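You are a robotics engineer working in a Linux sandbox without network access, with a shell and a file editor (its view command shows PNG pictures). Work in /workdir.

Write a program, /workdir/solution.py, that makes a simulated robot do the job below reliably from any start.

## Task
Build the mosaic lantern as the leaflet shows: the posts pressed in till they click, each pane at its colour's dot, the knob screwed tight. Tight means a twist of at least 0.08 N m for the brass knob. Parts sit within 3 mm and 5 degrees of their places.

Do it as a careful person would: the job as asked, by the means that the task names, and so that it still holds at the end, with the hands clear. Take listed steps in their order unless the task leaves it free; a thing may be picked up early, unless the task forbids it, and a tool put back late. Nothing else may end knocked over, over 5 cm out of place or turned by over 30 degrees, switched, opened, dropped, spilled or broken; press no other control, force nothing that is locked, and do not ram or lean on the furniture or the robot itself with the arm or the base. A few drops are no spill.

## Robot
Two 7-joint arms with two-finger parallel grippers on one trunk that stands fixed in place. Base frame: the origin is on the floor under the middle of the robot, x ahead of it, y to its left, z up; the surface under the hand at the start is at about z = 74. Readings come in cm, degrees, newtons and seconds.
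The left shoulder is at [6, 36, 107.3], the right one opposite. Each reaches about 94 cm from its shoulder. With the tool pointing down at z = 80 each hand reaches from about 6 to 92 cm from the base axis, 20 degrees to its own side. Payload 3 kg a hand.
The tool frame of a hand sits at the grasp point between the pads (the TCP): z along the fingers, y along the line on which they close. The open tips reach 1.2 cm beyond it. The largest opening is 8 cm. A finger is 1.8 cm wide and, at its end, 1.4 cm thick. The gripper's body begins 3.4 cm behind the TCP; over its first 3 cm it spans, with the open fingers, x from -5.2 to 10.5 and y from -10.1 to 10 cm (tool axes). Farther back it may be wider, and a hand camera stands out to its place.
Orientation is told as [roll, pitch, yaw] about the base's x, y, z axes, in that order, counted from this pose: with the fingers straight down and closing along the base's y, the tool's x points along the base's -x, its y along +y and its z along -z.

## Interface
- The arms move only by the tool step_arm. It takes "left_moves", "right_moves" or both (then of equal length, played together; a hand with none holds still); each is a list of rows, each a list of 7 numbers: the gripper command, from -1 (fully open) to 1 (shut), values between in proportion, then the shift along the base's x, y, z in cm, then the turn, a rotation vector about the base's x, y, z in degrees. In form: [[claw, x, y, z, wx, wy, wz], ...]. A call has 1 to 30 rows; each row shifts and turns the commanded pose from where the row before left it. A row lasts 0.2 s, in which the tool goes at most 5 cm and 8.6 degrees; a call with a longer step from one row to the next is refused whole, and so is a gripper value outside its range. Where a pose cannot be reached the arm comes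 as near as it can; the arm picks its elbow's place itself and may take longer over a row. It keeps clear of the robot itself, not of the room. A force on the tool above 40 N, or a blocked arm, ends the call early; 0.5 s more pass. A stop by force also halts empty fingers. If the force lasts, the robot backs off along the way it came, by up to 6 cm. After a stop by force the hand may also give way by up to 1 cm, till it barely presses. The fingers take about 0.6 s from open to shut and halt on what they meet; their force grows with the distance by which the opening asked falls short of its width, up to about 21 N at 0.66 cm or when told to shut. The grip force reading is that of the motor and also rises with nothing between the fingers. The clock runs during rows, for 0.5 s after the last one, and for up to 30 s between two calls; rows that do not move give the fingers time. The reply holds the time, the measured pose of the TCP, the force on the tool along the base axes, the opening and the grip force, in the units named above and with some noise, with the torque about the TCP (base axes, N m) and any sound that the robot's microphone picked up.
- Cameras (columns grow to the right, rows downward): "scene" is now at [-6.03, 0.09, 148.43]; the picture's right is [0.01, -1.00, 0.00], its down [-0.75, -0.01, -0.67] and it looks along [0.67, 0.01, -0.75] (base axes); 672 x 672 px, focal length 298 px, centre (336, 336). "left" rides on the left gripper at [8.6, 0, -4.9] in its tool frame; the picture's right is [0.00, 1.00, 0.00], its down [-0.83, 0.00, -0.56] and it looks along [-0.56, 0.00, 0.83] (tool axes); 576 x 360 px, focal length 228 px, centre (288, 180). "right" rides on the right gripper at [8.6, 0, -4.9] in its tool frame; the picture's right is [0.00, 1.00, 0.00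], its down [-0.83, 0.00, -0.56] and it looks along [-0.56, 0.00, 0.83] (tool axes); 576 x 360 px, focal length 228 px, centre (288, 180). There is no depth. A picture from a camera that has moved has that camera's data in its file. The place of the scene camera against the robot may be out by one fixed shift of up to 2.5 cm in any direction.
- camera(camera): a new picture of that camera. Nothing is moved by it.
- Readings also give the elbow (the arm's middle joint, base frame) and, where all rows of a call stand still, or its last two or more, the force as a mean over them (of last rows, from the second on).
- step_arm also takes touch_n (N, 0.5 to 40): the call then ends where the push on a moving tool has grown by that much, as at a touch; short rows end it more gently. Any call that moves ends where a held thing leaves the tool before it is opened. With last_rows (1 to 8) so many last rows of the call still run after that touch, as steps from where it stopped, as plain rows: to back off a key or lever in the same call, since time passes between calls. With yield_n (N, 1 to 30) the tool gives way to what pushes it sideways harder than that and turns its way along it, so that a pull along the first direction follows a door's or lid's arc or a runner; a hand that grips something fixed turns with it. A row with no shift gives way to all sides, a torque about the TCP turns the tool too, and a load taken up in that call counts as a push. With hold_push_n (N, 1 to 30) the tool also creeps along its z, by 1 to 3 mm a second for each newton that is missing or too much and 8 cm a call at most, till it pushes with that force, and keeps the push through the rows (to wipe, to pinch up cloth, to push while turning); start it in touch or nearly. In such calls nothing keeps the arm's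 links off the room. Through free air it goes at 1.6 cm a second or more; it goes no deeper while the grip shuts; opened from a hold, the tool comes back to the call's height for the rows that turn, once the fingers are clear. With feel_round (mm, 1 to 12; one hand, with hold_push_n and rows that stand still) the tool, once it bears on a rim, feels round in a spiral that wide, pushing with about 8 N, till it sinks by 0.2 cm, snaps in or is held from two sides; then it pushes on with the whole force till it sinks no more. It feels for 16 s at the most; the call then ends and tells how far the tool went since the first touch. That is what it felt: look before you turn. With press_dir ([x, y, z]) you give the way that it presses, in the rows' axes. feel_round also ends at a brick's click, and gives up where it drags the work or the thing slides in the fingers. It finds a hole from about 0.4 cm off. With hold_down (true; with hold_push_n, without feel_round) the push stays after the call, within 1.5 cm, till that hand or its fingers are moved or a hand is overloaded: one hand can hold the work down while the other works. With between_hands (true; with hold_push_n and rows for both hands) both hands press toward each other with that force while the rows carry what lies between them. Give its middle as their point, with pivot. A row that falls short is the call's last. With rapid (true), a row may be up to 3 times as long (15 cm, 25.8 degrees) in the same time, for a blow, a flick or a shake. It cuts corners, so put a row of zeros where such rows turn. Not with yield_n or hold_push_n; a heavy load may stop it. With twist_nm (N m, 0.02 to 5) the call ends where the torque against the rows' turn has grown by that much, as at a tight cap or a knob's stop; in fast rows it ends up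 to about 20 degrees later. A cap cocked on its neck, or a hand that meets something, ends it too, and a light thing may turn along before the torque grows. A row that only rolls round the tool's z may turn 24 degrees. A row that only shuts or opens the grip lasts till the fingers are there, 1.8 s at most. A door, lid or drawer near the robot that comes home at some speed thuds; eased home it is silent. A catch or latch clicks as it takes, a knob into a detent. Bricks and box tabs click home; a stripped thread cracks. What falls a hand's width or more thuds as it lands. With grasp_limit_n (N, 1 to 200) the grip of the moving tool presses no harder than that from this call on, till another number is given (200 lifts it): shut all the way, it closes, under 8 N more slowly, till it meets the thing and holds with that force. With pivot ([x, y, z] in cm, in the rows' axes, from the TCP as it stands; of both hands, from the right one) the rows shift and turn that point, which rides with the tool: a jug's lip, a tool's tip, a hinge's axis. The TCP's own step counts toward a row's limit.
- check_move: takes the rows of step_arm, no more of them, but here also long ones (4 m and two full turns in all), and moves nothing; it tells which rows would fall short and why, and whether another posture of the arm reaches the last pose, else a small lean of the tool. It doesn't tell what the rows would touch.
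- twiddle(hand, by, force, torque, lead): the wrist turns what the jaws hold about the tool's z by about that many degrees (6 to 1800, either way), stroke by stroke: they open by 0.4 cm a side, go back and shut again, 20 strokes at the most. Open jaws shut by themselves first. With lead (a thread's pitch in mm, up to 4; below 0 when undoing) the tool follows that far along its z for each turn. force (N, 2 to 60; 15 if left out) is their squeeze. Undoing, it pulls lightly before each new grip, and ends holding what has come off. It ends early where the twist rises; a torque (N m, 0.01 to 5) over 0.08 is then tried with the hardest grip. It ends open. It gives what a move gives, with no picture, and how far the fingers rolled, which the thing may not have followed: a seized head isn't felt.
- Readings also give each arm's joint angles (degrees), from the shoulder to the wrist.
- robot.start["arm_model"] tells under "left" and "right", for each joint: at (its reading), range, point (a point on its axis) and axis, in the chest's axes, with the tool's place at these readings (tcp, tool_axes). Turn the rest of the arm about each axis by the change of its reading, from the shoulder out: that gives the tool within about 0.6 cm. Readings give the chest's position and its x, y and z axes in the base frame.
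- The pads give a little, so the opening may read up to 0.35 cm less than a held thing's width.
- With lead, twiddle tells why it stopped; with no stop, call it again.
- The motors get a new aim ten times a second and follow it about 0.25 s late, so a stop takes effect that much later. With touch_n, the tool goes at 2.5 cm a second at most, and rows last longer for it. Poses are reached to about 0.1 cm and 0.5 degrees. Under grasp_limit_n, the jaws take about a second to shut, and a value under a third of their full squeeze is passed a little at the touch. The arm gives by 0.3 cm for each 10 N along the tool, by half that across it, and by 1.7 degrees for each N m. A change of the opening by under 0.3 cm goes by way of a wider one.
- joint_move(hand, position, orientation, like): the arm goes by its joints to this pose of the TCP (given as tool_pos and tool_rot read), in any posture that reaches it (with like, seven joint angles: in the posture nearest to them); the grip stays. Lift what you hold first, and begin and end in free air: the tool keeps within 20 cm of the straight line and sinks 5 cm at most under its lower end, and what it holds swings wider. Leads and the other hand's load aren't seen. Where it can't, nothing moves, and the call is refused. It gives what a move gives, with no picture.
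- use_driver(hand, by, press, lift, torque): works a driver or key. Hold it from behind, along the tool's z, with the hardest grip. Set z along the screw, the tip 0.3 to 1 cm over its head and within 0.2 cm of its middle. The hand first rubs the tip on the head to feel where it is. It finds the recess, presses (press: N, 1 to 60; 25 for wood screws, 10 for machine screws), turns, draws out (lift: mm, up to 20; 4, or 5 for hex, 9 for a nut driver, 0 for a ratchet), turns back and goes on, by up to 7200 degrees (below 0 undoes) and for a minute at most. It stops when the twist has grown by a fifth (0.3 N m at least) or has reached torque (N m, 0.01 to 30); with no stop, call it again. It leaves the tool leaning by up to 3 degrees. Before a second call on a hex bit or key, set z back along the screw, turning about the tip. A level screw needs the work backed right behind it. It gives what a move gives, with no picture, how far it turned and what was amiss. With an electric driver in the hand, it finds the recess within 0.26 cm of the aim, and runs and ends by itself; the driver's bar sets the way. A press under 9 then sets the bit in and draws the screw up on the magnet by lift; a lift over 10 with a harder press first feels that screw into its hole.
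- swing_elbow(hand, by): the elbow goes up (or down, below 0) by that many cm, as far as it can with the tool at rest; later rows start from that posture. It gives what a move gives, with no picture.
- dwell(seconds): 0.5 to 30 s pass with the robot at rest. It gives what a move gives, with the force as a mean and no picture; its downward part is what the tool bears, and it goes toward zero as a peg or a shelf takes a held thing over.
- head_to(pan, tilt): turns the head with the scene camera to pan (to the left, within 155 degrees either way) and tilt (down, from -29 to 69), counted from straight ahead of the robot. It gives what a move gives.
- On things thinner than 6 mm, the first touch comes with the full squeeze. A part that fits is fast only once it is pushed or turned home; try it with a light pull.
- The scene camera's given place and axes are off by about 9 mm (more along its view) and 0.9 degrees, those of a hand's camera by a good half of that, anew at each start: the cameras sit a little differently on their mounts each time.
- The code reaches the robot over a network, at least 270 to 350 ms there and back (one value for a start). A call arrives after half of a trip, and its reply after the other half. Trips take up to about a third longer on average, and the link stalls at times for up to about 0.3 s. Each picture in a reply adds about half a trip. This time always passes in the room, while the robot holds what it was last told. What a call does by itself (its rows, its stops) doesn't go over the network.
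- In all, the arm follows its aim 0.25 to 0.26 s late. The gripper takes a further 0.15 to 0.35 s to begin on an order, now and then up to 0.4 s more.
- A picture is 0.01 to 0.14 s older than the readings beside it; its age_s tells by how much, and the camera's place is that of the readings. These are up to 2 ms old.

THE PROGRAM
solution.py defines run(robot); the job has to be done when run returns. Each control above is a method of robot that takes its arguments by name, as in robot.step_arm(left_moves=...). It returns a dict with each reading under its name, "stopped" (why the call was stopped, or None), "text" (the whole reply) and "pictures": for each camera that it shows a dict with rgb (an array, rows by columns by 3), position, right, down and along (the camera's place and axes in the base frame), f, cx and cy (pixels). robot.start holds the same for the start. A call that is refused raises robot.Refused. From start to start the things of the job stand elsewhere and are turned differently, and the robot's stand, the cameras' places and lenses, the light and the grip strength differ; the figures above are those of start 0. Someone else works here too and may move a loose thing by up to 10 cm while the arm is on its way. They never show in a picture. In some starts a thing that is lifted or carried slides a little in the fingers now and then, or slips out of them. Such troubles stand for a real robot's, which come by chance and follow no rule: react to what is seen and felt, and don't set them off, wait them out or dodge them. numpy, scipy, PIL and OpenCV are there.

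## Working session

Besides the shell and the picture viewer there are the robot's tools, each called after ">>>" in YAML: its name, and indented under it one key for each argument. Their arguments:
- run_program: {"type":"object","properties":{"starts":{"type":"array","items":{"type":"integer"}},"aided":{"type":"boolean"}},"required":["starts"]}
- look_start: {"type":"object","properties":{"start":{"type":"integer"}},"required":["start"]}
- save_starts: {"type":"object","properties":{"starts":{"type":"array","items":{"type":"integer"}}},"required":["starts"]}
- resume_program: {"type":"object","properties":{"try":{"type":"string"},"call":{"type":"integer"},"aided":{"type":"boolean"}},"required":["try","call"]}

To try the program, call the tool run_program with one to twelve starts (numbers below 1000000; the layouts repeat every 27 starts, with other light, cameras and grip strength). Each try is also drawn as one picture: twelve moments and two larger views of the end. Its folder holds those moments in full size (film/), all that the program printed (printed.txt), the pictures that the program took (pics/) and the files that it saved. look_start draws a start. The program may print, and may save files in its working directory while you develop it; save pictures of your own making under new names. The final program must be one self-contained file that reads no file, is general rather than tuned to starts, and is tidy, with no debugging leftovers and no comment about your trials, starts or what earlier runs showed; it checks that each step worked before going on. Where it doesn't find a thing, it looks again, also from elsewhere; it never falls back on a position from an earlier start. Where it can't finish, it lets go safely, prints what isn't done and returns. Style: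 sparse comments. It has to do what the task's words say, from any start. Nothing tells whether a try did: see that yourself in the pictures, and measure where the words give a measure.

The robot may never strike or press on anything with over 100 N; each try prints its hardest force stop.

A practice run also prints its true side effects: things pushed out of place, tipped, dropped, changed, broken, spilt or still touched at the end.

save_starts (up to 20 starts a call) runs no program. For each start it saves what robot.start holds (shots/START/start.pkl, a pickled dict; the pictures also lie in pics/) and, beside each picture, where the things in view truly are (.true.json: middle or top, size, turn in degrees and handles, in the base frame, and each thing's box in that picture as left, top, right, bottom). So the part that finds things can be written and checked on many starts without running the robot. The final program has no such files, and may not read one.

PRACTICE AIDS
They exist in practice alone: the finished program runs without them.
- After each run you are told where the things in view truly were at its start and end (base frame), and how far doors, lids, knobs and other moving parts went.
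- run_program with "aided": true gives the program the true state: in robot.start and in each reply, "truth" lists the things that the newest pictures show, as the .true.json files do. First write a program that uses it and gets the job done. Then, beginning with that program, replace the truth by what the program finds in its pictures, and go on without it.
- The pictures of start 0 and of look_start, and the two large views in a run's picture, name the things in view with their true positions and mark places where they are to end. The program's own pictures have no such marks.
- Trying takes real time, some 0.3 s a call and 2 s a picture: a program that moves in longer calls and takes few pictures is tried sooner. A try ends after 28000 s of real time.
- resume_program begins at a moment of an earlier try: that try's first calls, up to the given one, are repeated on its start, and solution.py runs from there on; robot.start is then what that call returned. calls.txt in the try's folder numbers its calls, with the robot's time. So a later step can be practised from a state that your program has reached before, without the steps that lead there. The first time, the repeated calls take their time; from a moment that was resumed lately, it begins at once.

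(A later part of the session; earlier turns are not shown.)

```bash
cd /workdir && cat build.sh && wc -l src/*.py && cat src/a_geom.py src/c_arm.py
```

```text
#!/bin/bash
# usage: build.sh [final|debug]
cd /workdir
cat src/a_geom.py src/b_*.py src/c_arm.py src/d_*.py > solution.py
[ "$1" != final ] && cat src/z_debug.py >> solution.py
[ -n "$2" ] && cat "$2" >> solution.py
python -m py_compile solution.py && wc -l solution.py
  194 src/a_geom.py
  210 src/b_vision.py
  134 src/b_wshape.py
  138 src/c_arm.py
  133 src/d_1scene.py
  382 src/d_2job.py
   63 src/z_debug.py
 1254 total
"""Builds the mosaic lantern: candle, six posts, six panes, roof, knob. Units: cm, degrees, newtons."""
import copy
import itertools

import cv2
import numpy as np
from scipy.optimize import least_squares
from scipy.spatial import ConvexHull
from scipy.spatial.transform import Rotation

TABLE = 74.0
RIM = 1.8  # height of the base and of both holders
TRAVEL = TABLE + 23.5  # a carried part clears everything with the TCP at this height
PANE_ORDER = ("yellow", "green", "purple")
UP = np.array([0.0, 0.0, 1.0])
FINGERS_DOWN = np.diag([-1.0, 1.0, -1.0, 1.0])


class Trouble(Exception):
    """A step could not be finished."""


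class Dropped(Trouble):
    """A part has slipped out of the fingers."""


# ---------------------------------------------------------------- geometry (poses are 4x4 matrices)

def shift(x=0.0, y=0.0, z=0.0):
    pose = np.eye(4)
    pose[:3, 3] = x, y, z
    return pose


def turn(x=0.0, y=0.0, z=0.0):
    pose = np.eye(4)
    pose[:3, :3] = cv2.Rodrigues(np.radians([x, y, z]))[0]
    return pose


def inverse(pose):
    return np.linalg.inv(pose)


def apply(pose, points):
    return np.asarray(points, float) @ pose[:3, :3].T + pose[:3, 3]


def motions(steps):
    """One pose for each row of three shifts and three turns."""
    poses = np.tile(np.eye(4), (len(steps), 1, 1))
    poses[:, :3, :3] = Rotation.from_rotvec(steps[:, 3:], degrees=True).as_matrix()
    poses[:, :3, 3] = steps[:, :3]
    return poses


def turn_between(start, end):
    return Rotation.from_matrix(end[:3, :3] @ start[:3, :3].T).as_rotvec(degrees=True)


def heading(vector):
    return np.degrees(np.arctan2(vector[1], vector[0]))


def direction(yaw):
    return np.array([np.cos(np.radians(yaw)), np.sin(np.radians(yaw)), 0.0])


def spot(pose):
    return pose[:3, 3].copy()


def gap(a, b):
    return float(np.hypot(a[0] - b[0], a[1] - b[1]))


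def unit(vector):
    return vector / max(np.linalg.norm(vector), 1e-9)


def tool_at(position, yaw, tilt=0.0):
    """The tool pointing down, leaning by tilt toward the side its camera looks to."""
    return shift(*position) @ turn(z=yaw) @ turn(y=-tilt) @ FINGERS_DOWN


def at_height(pose, z):
    return shift(z=z - pose[2, 3]) @ pose


def rings(*profile, sides=24):
    angles = np.radians(30 + np.arange(sides) * 360 / sides)
    return np.array([[r * np.cos(a), r * np.sin(a), z] for r, z in profile for a in angles])


def box_corners(box):
    return np.array(list(itertools.product(*np.transpose(box))), float)


def block(x, y, height):
    return box_corners([(-x, -y, 0), (x, y, height)])


def faces(piece):
    return np.unique(ConvexHull(piece).equations.round(4), axis=0)


def skin(pieces, spacing=0.6):
    """Points spread over the surface of convex pieces."""
    points = []
    for piece in pieces:
        for corners in piece[ConvexHull(piece).simplices]:
            n = int(np.ptp(corners, axis=0).max() / spacing) + 2
            weights = np.array([(i, j, n - i - j) for i in range(n + 1) for j in range(n + 1 - i)]) / n
            points.append(weights @ corners)
    points = np.concatenate(points)
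    return points[np.unique(np.round(points / spacing), axis=0, return_index=True)[1]]


# ---------------------------------------------------------------- the kit

# Convex pieces of each part, standing on its origin.
SHAPES = {
    "base": [rings((7.8, 0), (7.8, 0.8), (7.5, RIM), sides=6)],
    "candle": [rings((1.8, 0), (1.9, 0.1), (1.9, 4.9), (1.85, 5.0)), rings((0.1, 5.0), (0.35, 5.6), (0.05, 6.6), sides=6)],
    "post": [rings((0.47, 1.1), (0.55, 1.2), (0.55, 10.15), (0.42, 10.3)), rings((0.22, 0), (0.3, 0.1), (0.3, 1.1))],
    "pane": [block(2.17, 0.2, 10.0)],
    "roof": [rings((7.4, 0), (7.9, 1.0), (7.9, 1.2), (2.4, 3.6), sides=6), rings((1.92, 3.6), (1.92, 5.5))],
    "knob": [rings((0.8, 0.55), (1.22, 1.1), (1.25, 1.9), (0.8, 2.5), (0.05, 2.7)), rings((0.82, 0), (0.8, 0.55))],
    "holder": [block(6.8, 4.2, RIM)],
    "rack": [block(3.3, 10.8, RIM)],
    "grip": [box_corners([(-3.5, -1, -4), (3.5, 1, 2.5)])],  # round the TCP: the end of a long part that shows badly
}
SKINS = {kind: skin(pieces) for kind, pieces in SHAPES.items()}
FACES = {kind: [faces(piece) for piece in pieces] for kind, pieces in SHAPES.items()}
STUFFS = {"base": "iron", "roof": "iron", "post": "yellow", "knob": "yellow", "candle": "wax", "pane": "glass",
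          "holder": "wood", "rack": "wood", "grip": None}

# Height of the grasp on the part, width between the pads there, opening for the approach.
GRASPS = {
    "candle": (3.5, 3.72, 6.0),
    "post": (8.0, 1.04, 2.4),
    "pane": (8.4, 0.37, 1.7),
    "roof": (4.9, 3.8, 6.0),
    "knob": (1.6, 2.4, 4.5),
}
SPINS = {"pane": (0, 180), "roof": range(0, 360, 60)}
ANY_SPIN = range(0, 360, 15)

# Places in the base's frame, whose x axis runs through a dot.
DOTS = np.array([6.045 * direction(60 * k) + (RIM + 0.01) * UP for k in range(6)])
DOT_RADIUS = 0.38
RECESS = shift(z=0.6)
HOLES = [turn(z=30 + 60 * k) @ shift(6.0, 0, 0.7) for k in range(6)]
SLOTS = [turn(z=60 * k) @ shift(5.2, 0, 0.6) @ turn(z=90) for k in range(6)]
EAVES = shift(z=10.15)

# Places of the knob in the roof's frame: where it first bears, and screwed down.
STUD, CAP = shift(z=6.25), shift(z=5.7)

# Places in the holders' frames.
HOLDER_HOLES = [shift(x, y, 0.7) for x in (-5, 0, 5) for y in (-2.5, 2.5)]
RACK_SLOTS = [shift(0, 3.6 * k - 9, 0.4) for k in range(6)]


class Part:
    def __init__(self, kind, pose=None, colour=None):
        self.kind, self.pose, self.colour = kind, pose, colour
        self.carrier = None  # the holder or the base, while it sits in one

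    def __str__(self):
        return f"{self.colour} {self.kind}" if self.colour else self.kind

    @property
    def stuff(self):
        return self.colour or STUFFS[self.kind]

    def at(self, pose):
        return Part(self.kind, pose, self.colour)

    @property
    def position(self):
        return spot(self.pose)

    @property
    def middle(self):
        return apply(self.pose, UP * SHAPES[self.kind][0][:, 2].max() / 2)

    @property
    def upright(self):
        return self.pose[2, 2] > 0.9

    def surface(self):
        return apply(self.pose, SKINS[self.kind])


# ---------------------------------------------------------------- the arms

def hand_boxes(opening):
    """Lower and upper corners of boxes round the hand, in the tool's frame; the fingertips come first."""
    pad = opening / 2
    return np.array([
        [(-0.95, pad, -0.9), (0.95, pad + 1.45, 1.2)],
        [(-0.95, -pad - 1.45, -0.9), (0.95, -pad, 1.2)],
        [(-1.1, pad + 0.3, -3.4), (1.1, pad + 2.1, -0.9)],
        [(-1.1, -pad - 2.1, -3.4), (1.1, -pad - 0.3, -0.9)],
        [(-2.2, -10.2, -12.0), (2.2, 10.2, -3.4)],
        [(-5.2, -1.8, -9.0), (-2.2, 1.8, -4.2)],
        [(2.2, -1.8, -10.0), (8.0, 1.8, -6.4)],
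        [(7.7, -2.3, -8.5), (10.2, 2.3, -4.6)],
        [(10.2, -2.3, -8.5), (11.6, 2.3, -5.6)],
        [(-5.5, -9.5, -25.0), (5.5, 9.5, -11.0)],
    ])


def hand_clearance(tool, opening, obstacles):
    """The least room between the hand and the obstacle points or (fingers apart) the table."""
    boxes = hand_boxes(opening)
    corners = np.concatenate([box_corners(box) for box in boxes[4:]])
    room = apply(tool, corners)[:, 2].min() - TABLE
    points = apply(inverse(tool), obstacles)
    points = points[(np.abs(points[:, :2]).max(axis=1) < 14) & (points[:, 2] < 4)][:, None]
    if len(points):
        outside = np.maximum(boxes[:, 0] - points, points - boxes[:, 1]).clip(0)
        room = min(room, np.sqrt((outside ** 2).sum(axis=2).min()))
    return room


class Arm:
    def __init__(self, robot, hand):
        self.robot, self.hand = robot, hand
        self.side = 1 if hand == "left" else -1
        self.shoulder = np.array([6.0, 36.0 * self.side, 107.3])
        self.home = tool_at([48, 42 * self.side, TABLE + 30], 0)
        self.lens = Lens()
        self.opening = 8.0
        self.load = None  # the part in the fingers
        self.hold = None  # its pose in the tool's frame
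        self.view = None  # the latest picture
        self.read(robot.start)

    def read(self, reply):
        self.pose = shift(*reply[self.hand + "_tool_pos"])
        self.pose[:3, :3] = Rotation.from_euler("xyz", reply[self.hand + "_tool_rot"], degrees=True).as_matrix()
        self.pose = self.pose @ FINGERS_DOWN
        self.width = reply[self.hand + "_width"]
        self.force = np.array(reply[self.hand + "_wrist_force"])
        self.text = reply["text"]
        self.stopped = reply["stopped"]
        if self.load:
            self.load.pose = self.pose @ self.hold

    def slack(self, tool):
        """How much farther the elbow could comfortably stretch at this pose."""
        axis = tool[:3, 2]
        reach = spot(tool) - 20.7 * axis - self.shoulder
        return 70.5 - np.linalg.norm(reach - 8.8 * unit(reach - axis * (reach @ axis)))

    def twist(self, tool):
        """The wrist's roll; the joint allows about -205 to 115."""
        roll = self.side * (heading(tool[:3, 1]) - 90 - heading(spot(tool) - self.shoulder))
        return (roll + 225) % 360 - 225

    def strain(self, tool):
        slack, twist = self.slack(tool), self.twist(tool)
        if slack < -0.3 or not -175 < twist < 100:
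            return np.inf
        return 0.5 * max(0, 3 - slack) + ((twist + 10) / 110) ** 2

    def rows(self, start, end, pace):
        """A straight line along which the wrist rolls the way its joint allows."""
        yaws = [heading(spot(p) - self.shoulder) + self.side * self.twist(p) for p in (start, end)]
        lean = turn_between(turn(z=-yaws[0]) @ start, turn(z=-yaws[1]) @ end)
        line, roll = spot(end) - spot(start), yaws[1] - yaws[0]
        n = int(max(np.linalg.norm(line) / pace, (abs(roll) + np.linalg.norm(lean)) / 8)) + 1
        steps = [turn(z=yaws[0] + roll * k / n) @ turn(*lean * k / n) @ turn(z=-yaws[0]) for k in range(n + 1)]
        return [[*line / n, *turn_between(a, b)] for a, b in zip(steps, steps[1:])]

    def play(self, rows, **guard):
        claw = float(np.clip(1 - self.opening / 4, -1, 1))
        for first in range(0, len(rows), 30):
            moves = [[claw, *map(float, row)] for row in rows[first:first + 30]]
            self.read(self.robot.step_arm(**{self.hand + "_moves": moves}, **guard))
            if self.load and ("left the tool" in (self.stopped or "") or self.width < GRASPS[self.load.kind][1] - 0.25):
                part, self.load = self.load, None
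                raise Dropped(f"the {part} slipped out of the fingers", part)
            if self.stopped:
                return False
        return True

    def move(self, *goals, pace=4.0, rest=2, **guard):
        """Goes through the goals; False if something ended the move early."""
        legs = zip((self.pose,) + goals, goals)
        return self.play([row for a, b in legs for row in self.rows(a, b, pace)] + [[0] * 6] * rest, **guard)

    def rise(self, by, **options):
        return self.move(shift(z=by) @ self.pose, **options)

    def travel(self, goal, **guard):
        """Up, across above everything on the table, and down."""
        height = max(TRAVEL, min(self.pose[2, 3], goal[2, 3]))
        over = [at_height(p, height) for p in (self.pose, goal) if p[2, 3] < height - 0.3]
        return self.move(*over, goal, pace=3.0 if self.load else 4.5, **guard)

    def settle(self, goal, point=(0, 0, 0), within=0.05, tries=6):
        """Corrects till a point of the tool's frame stands where the goal has it."""
        for _ in range(tries):
            error = apply(goal, point) - apply(self.pose, point)
            askew = np.linalg.norm(turn_between(self.pose, goal)) > 0.6
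            if np.hypot(*error[:2]) < within and abs(error[2]) < 0.15 and not askew:
                break
            if not self.move(goal if askew else shift(*error * (0.8 if np.linalg.norm(error) < 0.25 else 1)) @ self.pose, rest=1):
                return False
        return True

    def jaws(self, opening, **options):
        self.opening = opening
        self.play([[0] * 6], **options)

    def let_go(self, by=1.2):
        self.load = None
        self.jaws(self.width + by)

    def ease_off(self, opening, wide):
        """Lets a pane come to rest between barely parted fingers before they leave it."""
        self.load, self.opening = None, wide
        rows = [[1 - opening / 4] + [0] * 6] * 5 + [[1 - wide / 4] + [0] * 6] + [[1 - wide / 4, 0, 0, 1, 0, 0, 0]] * 3
        self.read(self.robot.step_arm(**{self.hand + "_moves": rows}))

    def look(self):
        self.view = View(self.robot.camera(camera=self.hand)["pictures"][self.hand], self)
        return self.view
```

```bash
cd /workdir && cat src/b_vision.py src/b_wshape.py
```

```text
# ---------------------------------------------------------------- pictures

CAMERA_PLACE = np.array([8.6, 0.0, -4.9])
WORK_AREA = ((48.0, 92.0), (-48.0, 50.0))
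TINTS = {"yellow": (0.5, 0.5, -1.0), "green": (-1.0, 1.0, 0.0), "purple": (0.0, -1.0, 1.0)}


def ramp(values, start, end):
    return np.clip((values - start) / (end - start), 0, 1)


def sample(image, pixels):
    flat = np.nan_to_num(pixels.reshape(-1, 2)).clip(-1e4, 1e4).astype(np.float32)
    padded = np.resize(flat, (len(flat) // 1024 + 1, min(1024, len(flat) + 1), 2))
    values = cv2.remap(image, padded, None, cv2.INTER_LINEAR).reshape(-1, *image.shape[2:])
    return values[:len(flat)].reshape(pixels.shape[:-1] + image.shape[2:])


def level_grid(xs, ys, z):
    return np.stack(np.broadcast_arrays(xs[:, None], ys[None, :], z), axis=-1)


def sort_colours(rgb):
    red, green, blue = np.log(rgb + 0.05).transpose(2, 0, 1)
    reddish, warm, light = red - green, green - blue, rgb[..., 1]
    faint = cv2.medianBlur(warm, 5)
    maps = {
        "yellow": ramp(warm, 0.3, 0.8) * ramp(reddish, -0.15, 0.05),
        "green": ramp(reddish, -0.15, -0.45) * ramp(warm, -0.1, 0.1),
        "purple": ramp(warm, -0.18, -0.5) * ramp(reddish, -0.1, 0.1),
        "wood": ramp(np.minimum(reddish, warm), 0.08, 0.2) * ramp(warm, 0.75, 0.5),
        "wax": ramp(faint, 0.02, 0.05) * ramp(faint, 0.22, 0.14) * ramp(reddish, -0.08, -0.02) * ramp(light, 0.35, 0.55),
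        "iron": np.maximum(ramp(light, 0.75, 0.45), ramp(faint, -0.015, -0.05) * ramp(light, 1.1, 0.8))
        * ramp(np.hypot(reddish, warm), 0.35, 0.2),
    }
    return dict(maps, glass=np.maximum.reduce([maps[colour] for colour in TINTS]))


def pierced(planes, pose, eye, points, reach):
    """Which rays from the eye meet a convex piece within reach times the way to their point."""
    eye, points = apply(inverse(pose), eye), apply(inverse(pose), points)
    slopes = (points - eye) @ planes[:, :3].T
    crossings = (0.05 - planes[:, :3] @ eye - planes[:, 3]) / np.where(np.abs(slopes) < 1e-9, 1e-9, slopes)
    first = np.where(slopes < 0, crossings, 0).max(axis=1)
    return first < np.where(slopes >= 0, crossings, reach).min(axis=1).clip(None, reach)


class Lens:
    """What is learnt about one camera: how it sits on its mount and how it shows the grey mat."""

    def __init__(self):
        self.offset = np.eye(4)
        self.grey = None


class View:
    def __init__(self, picture, arm):
        self.lens, self.tool, self.opening = arm.lens, arm.pose.copy(), arm.width
        self.mount = shift(*apply(arm.pose, CAMERA_PLACE))
        axes = np.transpose([picture["right"], picture["down"], picture["along"]])
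        self.mount[:3, :3] = Rotation.from_matrix(axes).as_matrix()
        self.focal, self.centre = picture["f"], np.array([picture["cx"], picture["cy"]]) - 0.5
        self.rgb = cv2.GaussianBlur(picture["rgb"].astype(np.float32), (0, 0), 0.6)
        self.size = np.array(self.rgb.shape[1::-1])
        if self.lens.grey is None:
            self.lens.grey = self.mat_colour()
        self.rgb /= self.lens.grey
        self.maps = {}
        self.fingers = [faces(box_corners(box)) for box in hand_boxes(arm.width)[:4]]

    def mat_colour(self):
        colours = sample(self.rgb, self.project(level_grid(np.arange(54.0, 86), np.arange(-22.0, 22), TABLE)))
        colours = colours[np.ptp(colours, axis=-1) < 0.2 * colours.max(axis=-1)]
        return np.median(colours[colours.mean(axis=1) > 0.7 * np.percentile(colours, 80)], axis=0)

    @property
    def camera(self):
        return self.mount @ self.lens.offset

    def project(self, points):
        camera = self.camera
        local = (points - camera[:3, 3]) @ camera[:3, :3]
        return local[..., :2] / np.maximum(local[..., 2:], 0.5) * self.focal + self.centre

    def shows(self, pixels, border=2):
        return ((pixels > border) & (pixels < self.size - 1 - border)).all(axis=-1)

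    def sees(self, points, parts, owner=None, piece=None):
        """Which points (of a piece of the owner) are neither hidden nor seen against the owner's stuff."""
        eye, free = spot(self.camera), self.shows(self.project(points), 4)
        for planes in self.fingers:
            free &= ~pierced(planes, self.tool, eye, points, 1)
        for part in parts:
            for k, planes in enumerate(FACES[part.kind]):
                if part is not owner or k != piece:
                    free &= ~pierced(planes, part.pose, eye, points, 9 if owner and part.stuff == owner.stuff else 0.99)
        return free

    def imagined(self, tool):
        """The geometry of a view from another pose of the same hand."""
        view = copy.copy(self)
        view.tool, view.mount = tool, tool @ inverse(self.tool) @ self.mount
        return view

    def tint(self, colour):
        return self.rgb @ np.float32(TINTS[colour])

    def likeness(self, stuff, blur):
        """How much each pixel looks like this stuff, from 0 to 1."""
        if not self.maps:
            self.maps = {(name, 0): image for name, image in sort_colours(self.rgb).items()}
        if (stuff, blur) not in self.maps:
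            self.maps[stuff, blur] = cv2.GaussianBlur(self.maps[stuff, 0], (0, 0), blur)
        return self.maps[stuff, blur]

    def cover(self, parts, fingers=True):
        """A mask of what these parts and the fingers hide."""
        pieces = [apply(part.pose, piece) for part in parts for piece in SHAPES[part.kind]]
        if fingers:
            pieces += [apply(self.tool, box_corners(box)) for box in hand_boxes(self.opening)[:4]]
        mask = np.zeros(self.rgb.shape[:2], np.float32)
        for piece in pieces:
            if apply(inverse(self.camera), piece)[:, 2].min() > 0.5:
                cv2.fillConvexPoly(mask, cv2.convexHull(self.project(piece).round().astype(np.int32)), 1.0)
        return mask


# ---------------------------------------------------------------- the base, found by its six dots

def dot_maps(views, xs, ys):
    """For each colour, how much each place at the height of the dots looks like a dot."""
    step = xs[1] - xs[0]
    offsets = np.arange(-round(1 / step), round(1 / step) + 1) * step
    radius = np.hypot(offsets[:, None], offsets)
    disc, ring = radius < 0.28, np.abs(radius - 0.8) < 0.15
    grid = level_grid(xs, ys, TABLE + RIM)
    maps = {colour: np.zeros(grid.shape[:2], np.float32) for colour in TINTS}
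    for view in views:
        flat = sample(view.rgb, view.project(grid))
        around = cv2.filter2D(np.ptp(flat, axis=2), -1, ring / ring.sum())
        for colour, weights in TINTS.items():
            inside = cv2.filter2D(flat @ np.float32(weights), -1, disc / disc.sum())
            maps[colour] = np.maximum(maps[colour], ramp(inside - 1.3 * around, 0.02, 0.2))
    return maps


def search_base(views, area, colours=None, yaws=range(0, 60, 3)):
    """The pose at which the dots show best, and the colour of each dot."""
    step, margin = 0.15, 42
    xs, ys = (np.arange(low - margin * step, high + margin * step, step) for low, high in area)
    maps = {colour: cv2.GaussianBlur(m, (0, 0), 1.0) for colour, m in dot_maps(views, xs, ys).items()}
    patterns = [colours] if colours else [list(order) * 2 for order in itertools.permutations(TINTS)]
    best = (-1, None, None)
    for yaw, pattern in itertools.product(yaws, patterns):
        places = margin + np.round(apply(turn(z=yaw), DOTS)[:, :2] / step).astype(int)
        votes = sum(maps[colour][i:i + len(xs) - 2 * margin, j:j + len(ys) - 2 * margin]
                    for colour, (i, j) in zip(pattern, places))
        i, j = np.unravel_index(votes.argmax(), votes.shape)
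        if votes[i, j] > best[0]:
            best = (votes[i, j], shift(xs[margin + i], ys[margin + j], TABLE) @ turn(z=yaw), pattern)
    return best[1:]


def sight_dots(view, pose, colours, others=()):
    """(number, pixel) of each dot that shows whole and round near where the pose has it."""
    offsets = np.arange(-15, 16) * 0.05
    grid = level_grid(offsets, offsets, 0.0)
    radius = np.linalg.norm(grid, axis=-1)
    hidden, found = view.cover(others), []
    for k, centre in enumerate(apply(pose, DOTS)):
        tint = view.tint(colours[k])
        for _ in range(5):
            pixels = view.project(centre + grid)
            patch = sample(tint, pixels) * (1 - sample(hidden, pixels))
            peak = max(np.percentile(patch[radius < 0.4], 85), 1e-3)
            weights = ramp(patch / peak, 0.35, 0.75) * (radius < 0.58)
            centre = centre + np.tensordot(weights, grid) / max(weights.sum(), 1e-6)
        near = pixels[radius < 0.42]
        fill = weights.sum() * 0.05 ** 2 / (np.pi * DOT_RADIUS ** 2)
        alone = np.percentile(patch[np.abs(radius - 0.65) < 0.06], 75) < 0.4 * peak
        if peak > 0.08 and 0.7 < fill < 1.35 and alone and view.shows(near).all() and not sample(hidden, near).any():
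            found.append((k, view.project(centre)))
    return found


def dot_errors(sightings, pose):
    dots = apply(pose, DOTS)
    return np.concatenate([view.project(dots[k]) - pixel for view, seen in sightings for k, pixel in seen])


def slid(pose, by):
    return shift(by[0], by[1]) @ pose @ turn(z=by[2])


def fit_base(sightings, pose):
    """The pose that explains the sighted dots, and the typical error left in pixels."""
    result = least_squares(lambda by: dot_errors(sightings, slid(pose, by)), np.zeros(3), loss="cauchy", f_scale=0.4)
    return slid(pose, result.x), np.percentile(np.abs(result.fun), 75)


def fit_lens(lens, sightings, pose):
    """Finds the camera's true seat on its mount from views of a base that stood still."""
    def errors(values):
        lens.offset = shift(*values[:3]) @ turn(*values[3:6])
        return np.r_[dot_errors(sightings, slid(pose, values[6:])), values[:6] * 0.2]

    result = least_squares(errors, np.zeros(9), loss="soft_l1", f_scale=0.25)
    return slid(pose, result.x[6:]), np.percentile(np.abs(errors(result.x)[:-6]), 75)



# ---------------------------------------------------------------- parts, found by their outlines

def contour(view, corners, count=100):
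    """Points along the outline of a convex piece as the camera sees it, and their outward normals in the picture."""
    pixels = view.project(corners)
    ring = cv2.convexHull(pixels.astype(np.float32), returnPoints=False)[:, 0]
    ring = np.r_[ring, ring[0]]
    sides = np.diff(pixels[ring], axis=0)
    lengths = np.linalg.norm(sides, axis=1) + 1e-6
    ends = np.r_[0, lengths.cumsum()]
    marks = np.arange(0.3, ends[-1], max(1.5, ends[-1] / count))
    side = np.searchsorted(ends, marks) - 1
    points = np.transpose([np.interp(marks, ends, axis) for axis in corners[ring].T])
    return points, (sides[:, ::-1] * (1, -1) / lengths[:, None])[side]


class Outline:
    """What one view should show of the edges of some parts, to be tried at nearby places."""

    def __init__(self, view, parts, others, count=100):
        """With None for the others, nothing is taken to be hidden."""
        self.view, self.strokes, self.length = view, [], 0
        for part in parts:
            for k, piece in enumerate(SHAPES[part.kind][:2 if part.kind == "knob" else 1]):
                corners = apply(part.pose, piece)
                if apply(inverse(view.camera), corners)[:, 2].min() < 0.5:
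                    continue
                points, normals = contour(view, corners, count)
                self.length += len(points)
                if others is not None:
                    free = view.sees(points, (*parts, *others), part, k)
                    points, normals = points[free], normals[free]
                if len(points):
                    self.strokes.append((part.stuff, points, normals))

    def places(self, points, moves):
        return self.view.project(points @ moves[:, :3, :3].transpose(0, 2, 1) + moves[:, None, :3, 3])

    def contrast(self, moves, blur):
        """For each move and each point, how much more the inside is like the part than the outside."""
        view, columns = self.view, [np.zeros((len(moves), 0))]
        for stuff, points, normals in self.strokes:
            pixels, across = self.places(points, moves), (blur + 1.3) * normals
            image = view.likeness(stuff, blur)
            step = sample(image, pixels - across) - sample(image, pixels + across)
            columns.append(np.where(view.shows(pixels), step, np.nan))
        return np.hstack(columns)

    def sharpness(self, moves):
        columns = [np.zeros((len(moves), 0))]
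        for _, points, normals in self.strokes:
            pixels = self.places(points, moves)
            step = sample(self.view.rgb, pixels - 0.8 * normals) - sample(self.view.rgb, pixels + 0.8 * normals)
            columns.append(np.linalg.norm(step, axis=-1).clip(0, 0.7))
        return np.hstack(columns)

    def travel(self, moves):
        """How many pixels each move shifts each point across the outline."""
        columns = [((self.places(points, moves) - self.view.project(points)) * normals).sum(axis=-1)
                   for _, points, normals in self.strokes]
        return np.abs(np.hstack([np.zeros((len(moves), 0))] + columns))


def moved(parts, move):
    return [part.at(move @ part.pose) for part in parts]


def share(steps):
    return np.nansum(steps, axis=1) / np.maximum(np.isfinite(steps).sum(axis=1), 0.45 * steps.shape[1] + 1)


def match(views, parts, others):
    """How well the views bear these parts out, from 0 to about 1."""
    outlines = [Outline(view, parts, others) for view in views]
    steps = np.hstack([outline.contrast(np.eye(4)[None], 1) for outline in outlines])
    return np.nansum(steps) / max(np.isfinite(steps).sum(), 0.25 * max(outline.length for outline in outlines), 1)


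def refine(views, parts, others, frame, spans):
    """The move that lays the parts' outline best on the views; spans limit its shifts and turns in this frame."""
    spans, free, best = np.array(spans, float), np.flatnonzero(spans), np.zeros(6)
    ticks = np.linspace(-1, 1, {1: 41, 2: 15, 3: 9, 4: 5}.get(len(free), 3))
    grid = np.zeros((len(ticks) ** len(free), 6))
    grid[:, free] = list(itertools.product(ticks, repeat=len(free)))
    reach = spans.copy()
    for _ in range(12):
        def moves(steps):
            return frame @ motions(best + steps) @ inverse(motions(best[None])[0]) @ inverse(frame)

        here = moved(parts, frame @ motions(best[None])[0] @ inverse(frame))
        outlines = [Outline(view, here, others, 200 // len(parts) + 40) for view in views]
        travel = np.hstack([outline.travel(moves(np.diag(reach * (ticks[1] - ticks[0]))[free])) for outline in outlines])
        if travel.shape[1] < 8:
            break
        coarseness = travel.max(axis=1)
        blur = int(np.clip(coarseness.max() / 2 + 0.5, 1, 8))
        weights = (travel ** 2 / ((travel ** 2).sum(axis=1, keepdims=True) + 1e-9)).sum(axis=0)
        steps = (best + grid * reach).clip(-spans, spans) - best
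        scores = np.nan_to_num(np.hstack([outline.contrast(moves(steps), blur) for outline in outlines]))
        if coarseness.max() < 1.1:
            scores = ramp(scores, 0, 0.6) * np.hstack([outline.sharpness(moves(steps)) for outline in outlines])
        best = best + steps[(scores @ weights - 1e-3 * (grid ** 2).sum(axis=1)).argmax()]
        if coarseness.max() < 0.3:
            break
        reach[free] *= np.where(coarseness > 0.4 * coarseness.max(), max(0.3, 0.62 - 0.03 * len(ticks)), 1)
    return frame @ motions(best[None])[0] @ inverse(frame)


def search(views, parts, others, yaws):
    """Where in the work area these parts, given about the origin, show best: (match, move)."""
    offsets = level_grid(np.arange(-4, 4, 0.5), np.arange(-4, 4, 0.5), 0.0).reshape(-1, 3)
    moves = motions(np.c_[offsets, 0 * offsets])
    rivals = [part.surface()[::4, :2] for part in others if part.stuff == parts[0].stuff and len(parts) == 1]
    found = []
    for centre in level_grid(*(np.arange(low + 4, high, 8) for low, high in WORK_AREA), TABLE).reshape(-1, 3):
        places = centre + offsets + parts[0].middle[2] * UP
        likely = np.max([sample(view.likeness(parts[0].stuff, 2), view.project(places)) for view in views], axis=0) > 0.2
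        for points in rivals:
            likely &= np.linalg.norm(places[:, None, :2] - points, axis=-1).min(axis=1) > 0.9
        for yaw in yaws if likely.any() else ():
            pose = shift(*centre) @ turn(z=yaw)
            outlines = [Outline(view, moved(parts, pose), None, 16 + 32 // len(parts)) for view in views]
            scores = share(np.hstack([outline.contrast(moves[likely], 2) for outline in outlines]))
            found.append((scores.max(), moves[likely][scores.argmax()] @ pose))
    found.sort(key=lambda item: -item[0])
    tried, best = [], (0, None)
    for _, pose in found:
        if len(tried) < 4 and all(gap(spot(pose), place) > 2.5 for place in tried):
            tried.append(spot(pose))
            pose = refine(views, moved(parts, pose), others, pose, (0.8, 0.8, 0, 0, 0, 8 * (len(yaws) > 1))) @ pose
            best = max(best, (match(views, moved(parts, pose), others), pose), key=lambda item: item[0])
    return best
```

```bash
cd /workdir && cat src/d_1scene.py src/z_debug.py
```

```text
# ---------------------------------------------------------------- what is where

# How far a close look may correct a loose part (shifts and turns in its own frame), and the match it must reach.
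LEEWAY = {
    "base": ((1.0, 1.0, 0, 0, 0, 5), 0.35),
    "holder": ((1.5, 1.5, 0, 0, 0, 6), 0.35),
    "rack": ((1.2, 1.2, 0, 0, 0, 4), 0.3),
    "post": ((0.2, 0.2, 0, 0, 0, 0), 0.3),
    "pane": ((0.2, 0.2, 0, 5.5, 0, 0), 0.3),
    "candle": ((2.5, 2.5, 0, 0, 0, 0), 0.45),
    "roof": ((2.0, 2.0, 0, 0, 0, 8), 0.5),
    "knob": ((2.0, 2.0, 0, 0, 0, 0), 0.3),
}
SEARCH_YAWS = {"holder": range(0, 180, 10), "rack": range(0, 180, 6), "roof": range(0, 60, 10)}


def levelled(pose):
    return shift(*spot(pose)) @ turn(z=heading(pose[:3, 0]))


def lean(pose):
    return np.degrees(np.arccos(np.clip(pose[2, 2], -1, 1)))


class Scene:
    def __init__(self):
        self.base, self.holder, self.rack = Part("base"), Part("holder"), Part("rack")
        self.candle, self.roof, self.knob = Part("candle"), Part("roof"), Part("knob")
        self.posts = [Part("post") for _ in HOLES]
        self.panes = [Part("pane") for _ in SLOTS]
        self.parts = [self.base, self.holder, self.rack, self.roof, self.candle, self.knob, *self.posts, *self.panes]
        self.colours = None  # of the dots

    def others(self, *left_out):
        return [part for part in self.parts if part.pose is not None and part not in left_out]

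    def obstacles(self, *left_out):
        return np.concatenate([part.surface() for part in self.others(*left_out)])

    def group(self, part):
        return [part] + [other for other in self.parts if other.carrier is part]

    def move(self, part, move):
        for member in self.group(part):
            member.pose = move @ member.pose

    def put(self, part, pose):
        self.move(part, pose @ inverse(part.pose))

    def fitted(self, part):
        return part.carrier is self.base

    def search(self, part, views):
        """Looks for a standing part, with what it carries, all over the work area."""
        members = self.group(part)
        yaws = SEARCH_YAWS.get(part.kind, [0])
        if part.pose is None:
            group = [part.at(np.eye(4))]
            group += [Part("post", hole) for hole in HOLDER_HOLES if part is self.holder]
            group += [Part("pane", slot) for slot in RACK_SLOTS if part is self.rack]
        else:
            group = moved(members, inverse(levelled(part.pose)) if part.upright else inverse(part.pose))
            if part in (self.base, self.holder, self.rack):
                yaws = heading(part.pose[:3, 0]) + np.arange(-18, 19, 6)
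        quality, pose = search(views, group, self.others(*members), yaws)
        if quality < LEEWAY[part.kind][1]:
            return False
        for member, model in zip(members + {"holder": self.posts, "rack": self.panes}.get(part.kind, []), group):
            member.pose, member.carrier = pose @ model.pose, None if member is part else part
        return True

    def sort_panes(self, views):
        """Gives each pane in the rack its colour and its lean."""
        trials = []
        for pane in self.panes:
            trials.append({})
            for colour in PANE_ORDER:
                trial, others = Part("pane", pane.pose, colour), self.others(pane)
                trial.pose = refine(views, [trial], others, pane.pose, (0, 0, 0, 5, 0, 0)) @ pane.pose
                trials[-1][colour] = (match(views, [trial], others), trial.pose)
        order = max(itertools.permutations(PANE_ORDER * 2),
                    key=lambda colours: sum(trial[colour][0] for trial, colour in zip(trials, colours)))
        for pane, trial, colour in zip(self.panes, trials, order):
            pane.colour, pane.pose = colour, trial[colour][1]

    def see(self, part, views, spans=None):
        """Corrects a part's pose from close by; False if it is not there."""
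        if part.carrier in (self.holder, self.rack) and not self.see(part.carrier, views):
            return False
        group, others = self.group(part), self.others(*self.group(part))
        move = refine(views, group, others, part.pose @ shift(z=0.7), spans or LEEWAY[part.kind][0])
        if match(views, moved(group, move), others) < LEEWAY[part.kind][1]:
            return False
        self.move(part, move)
        return True

    def dots_near(self, view, radius):
        x, y, _ = self.base.position
        yaws = heading(self.base.pose[:3, 0]) + np.arange(-9, 10, 3)
        pose = search_base([view], ((x - radius, x + radius), (y - radius, y + radius)), self.colours, yaws)[0]
        return pose, sight_dots(view, pose, self.colours, self.others(self.base))

    def see_dots(self, view):
        """Measures the base by its dots; False if too few show."""
        pose, seen = self.base.pose, sight_dots(view, self.base.pose, self.colours, self.others(self.base))
        if len(seen) < 2:
            pose, seen = self.dots_near(view, 1.5)
        if len(seen) < 2:
            return False
        pose, error = fit_base([(view, seen)], pose)
        if error < 0.6:
            self.put(self.base, pose)
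        return error < 0.6

    def see_held(self, arm, view):
        """Measures how the load sits in the fingers, where it may have slid down."""
        part, frame = arm.load, levelled(view.tool)
        others = self.others(part) + [Part("grip", view.tool)] * (part.kind in ("post", "pane"))
        if part.kind == "roof":
            move = refine([view], [part], others, frame, (0.5, 0.3, 1.2, 0, 0, 3))
        else:
            spare = SHAPES[part.kind][0][:, 2].max() - (view.tool[2, 3] - part.position[2]) + 1.2
            lowered = shift(z=0.4 - spare / 2)
            move = refine([view], moved([part], lowered), others, frame, (0, 0.25, spare / 2 + 0.1, 0, 0, 0)) @ lowered
            if abs(move[2, 3]) < 0.4:
                move = refine([view], [part], others, frame, (0 if part.kind == "post" else 0.3, 0.25, 0, 0, 0, 0))
        if match([view], moved([part], move), others) < 0.25:
            return False
        part.pose = move @ part.pose
        arm.hold = inverse(arm.pose) @ part.pose
        return True

# ======== dev only: logging
import pickle as _pk, sys as _sys
_LOG=open('log.txt','w'); _N=[0,0]; _JOB=[None]
_print=print
def print(*a,**k):
    _print(*a,**k); _print(*a,**k,file=_LOG,flush=True)
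def dbg(*a): _print(*a,file=_LOG,flush=True)
def _who(d=2):
    f=_sys._getframe(d); n=[]
    while f and len(n)<12:
        if f.f_code.co_name not in('run','_run','build','<module>','move','rise','play','_w','<genexpr>','<listcomp>','_read','read','<lambda>'): n.append(f.f_code.co_name)
        if f.f_code.co_name in('build','run'): break
        f=f.f_back
    return '<'.join(n[:4])
_read0=Arm.read
def _read(self,reply):
    _read0(self,reply); self.reply=reply
    extra=[l for l in reply['text'].split('\n') if not l.startswith(('t:','left_','right_','chest','head','left joints','right joints','stops so far'))]
    s=' '.join(extra).replace('; the commanded pose now lies on the row\'s line, as far along as the tool got','').replace('the force on the tool changed by as much as was asked','TOUCH')
    h=self.hand
    dbg(f"{reply['t']:.1f} {h[0]} {_who()} p{reply[h+'_tool_pos']} r{reply[h+'_tool_rot']} F{reply[h+'_wrist_force']} w{self.width} j4 {reply[h+'_joint angles'][3]} j7 {reply[h+'_joint angles'][6]} {s}")
    if reply['stopped'] and 'as much as was asked' not in reply['stopped'] and 'torque asked' not in reply['stopped']: _print('!!STOP',reply['t'],_who(),reply['stopped'][:150])
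Arm.read=_read
def _now(): return max(a.reply['t'] for a in _JOB[0].arms)
def _look(self):
    r=self.robot.camera(camera=self.hand); pic=r['pictures'][self.hand]; v=self.view=View(pic,self); v.truth=r.get('truth'); _N[0]+=1; v.n=_N[0]
    tag=_sys._getframe(1).f_code.co_name; job=_JOB[0]
    meta={k:x for k,x in pic.items() if k!='rgb'}
    _pk.dump(dict(png=cv2.imencode('.png',pic['rgb'])[1],pic=meta,hand=self.hand,pose=self.pose,width=self.width,truth=v.truth,offset=self.lens.offset,grey=self.lens.grey,
        t=_now(),who=_who(1),hold=self.hold if self.load else None,load=job.parts.index(self.load) if self.load else None,colours=job.colours,
        lenses={a.hand:(a.lens.offset,a.lens.grey) for a in job.arms},
        parts=[(p.kind,p.colour,p.pose,job.parts.index(p.carrier) if p.carrier else None) for p in job.parts]),open(f'v{_N[0]:03d}_{tag}.pkl','wb'))
    dbg('   PIC',_N[0],tag)
    return v
Arm.look=_look
_init0=Job.__init__
def _init(self,robot): _JOB[0]=self; _init0(self,robot)
Job.__init__=_init
def _wrap(cls,name,show):
    f=getattr(cls,name)
    def _w(self,*a,**k):
        before={p:p.pose for p in self.parts}; r=f(self,*a,**k); show(self,r,before,*a); return r
    setattr(cls,name,_w)
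def _name(part): return {'base':'lantern base','candle':'pillar candle','roof':'lantern roof','knob':'brass knob','post':'brass post','holder':'post holder','rack':'pane holder'}.get(part.kind) or f'{part.colour} mosaic pane'
def _err(part,view):
    ts=[t for t in view.truth or [] if t['name']==_name(part)]
    if not ts or part.pose is None: return ''
    t=min(ts,key=lambda t:np.linalg.norm(t['centre']-part.middle))
    return f"ERR {((apply(part.pose,[0,0,t['size'][2]/2])-t['centre'])@levelled(view.tool)[:3,:3]).round(2)} tilt {lean(part.pose):.1f}/{t['tilt']}"
_match0=match; _Q=[0]
def match(*a): _Q[0]=_match0(*a); return _Q[0]
def _d(p,b): return (p.position-spot(b[p])).round(2) if b[p] is not None and p.pose is not None else ''
def _see(s,r,b,part,views,*a):
    (dbg if r else print)('   see',_now(),part,r,f'q{_Q[0]:.2f}',_d(part,b),f'lean {lean(part.pose):.1f}',_err(part,views[-1]))
_wrap(Scene,'see',_see)
def _held(s,r,b,arm,view):
    d=_d(arm.load,b); (dbg if r and abs(d[2])<.4 else print)('   held',_now(),arm.load,r,f'q{_Q[0]:.2f}',(d@levelled(view.tool)[:3,:3]).round(2),_err(arm.load,view))
_wrap(Scene,'see_held',_held)
_wrap(Scene,'search',lambda s,r,b,part,views:(dbg if r and b[part] is None else print)('   search',_now(),part,r,part.pose is not None and part.position.round(1),_err(part,views[-1])))
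_wrap(Scene,'see_dots',lambda s,r,b,v:(dbg if r else print)('   dots',_now(),r,s.base.position.round(3),round(heading(s.base.pose[:3,0]),2),_err(s.base,v)))
_wrap(Job,'calibrate',lambda s,r,b,arm:(dbg if r else print)('   cal',r,arm.hand,spot(arm.lens.offset).round(3),turn_between(np.eye(4),arm.lens.offset).round(2),s.base.position.round(3),round(heading(s.base.pose[:3,0]),2)))
_wrap(Job,'enter',lambda s,r,b,arm,tool:(dbg if r else print)('   enter',_now(),arm.load,r,(spot(arm.pose)-spot(tool)).round(2)))
```

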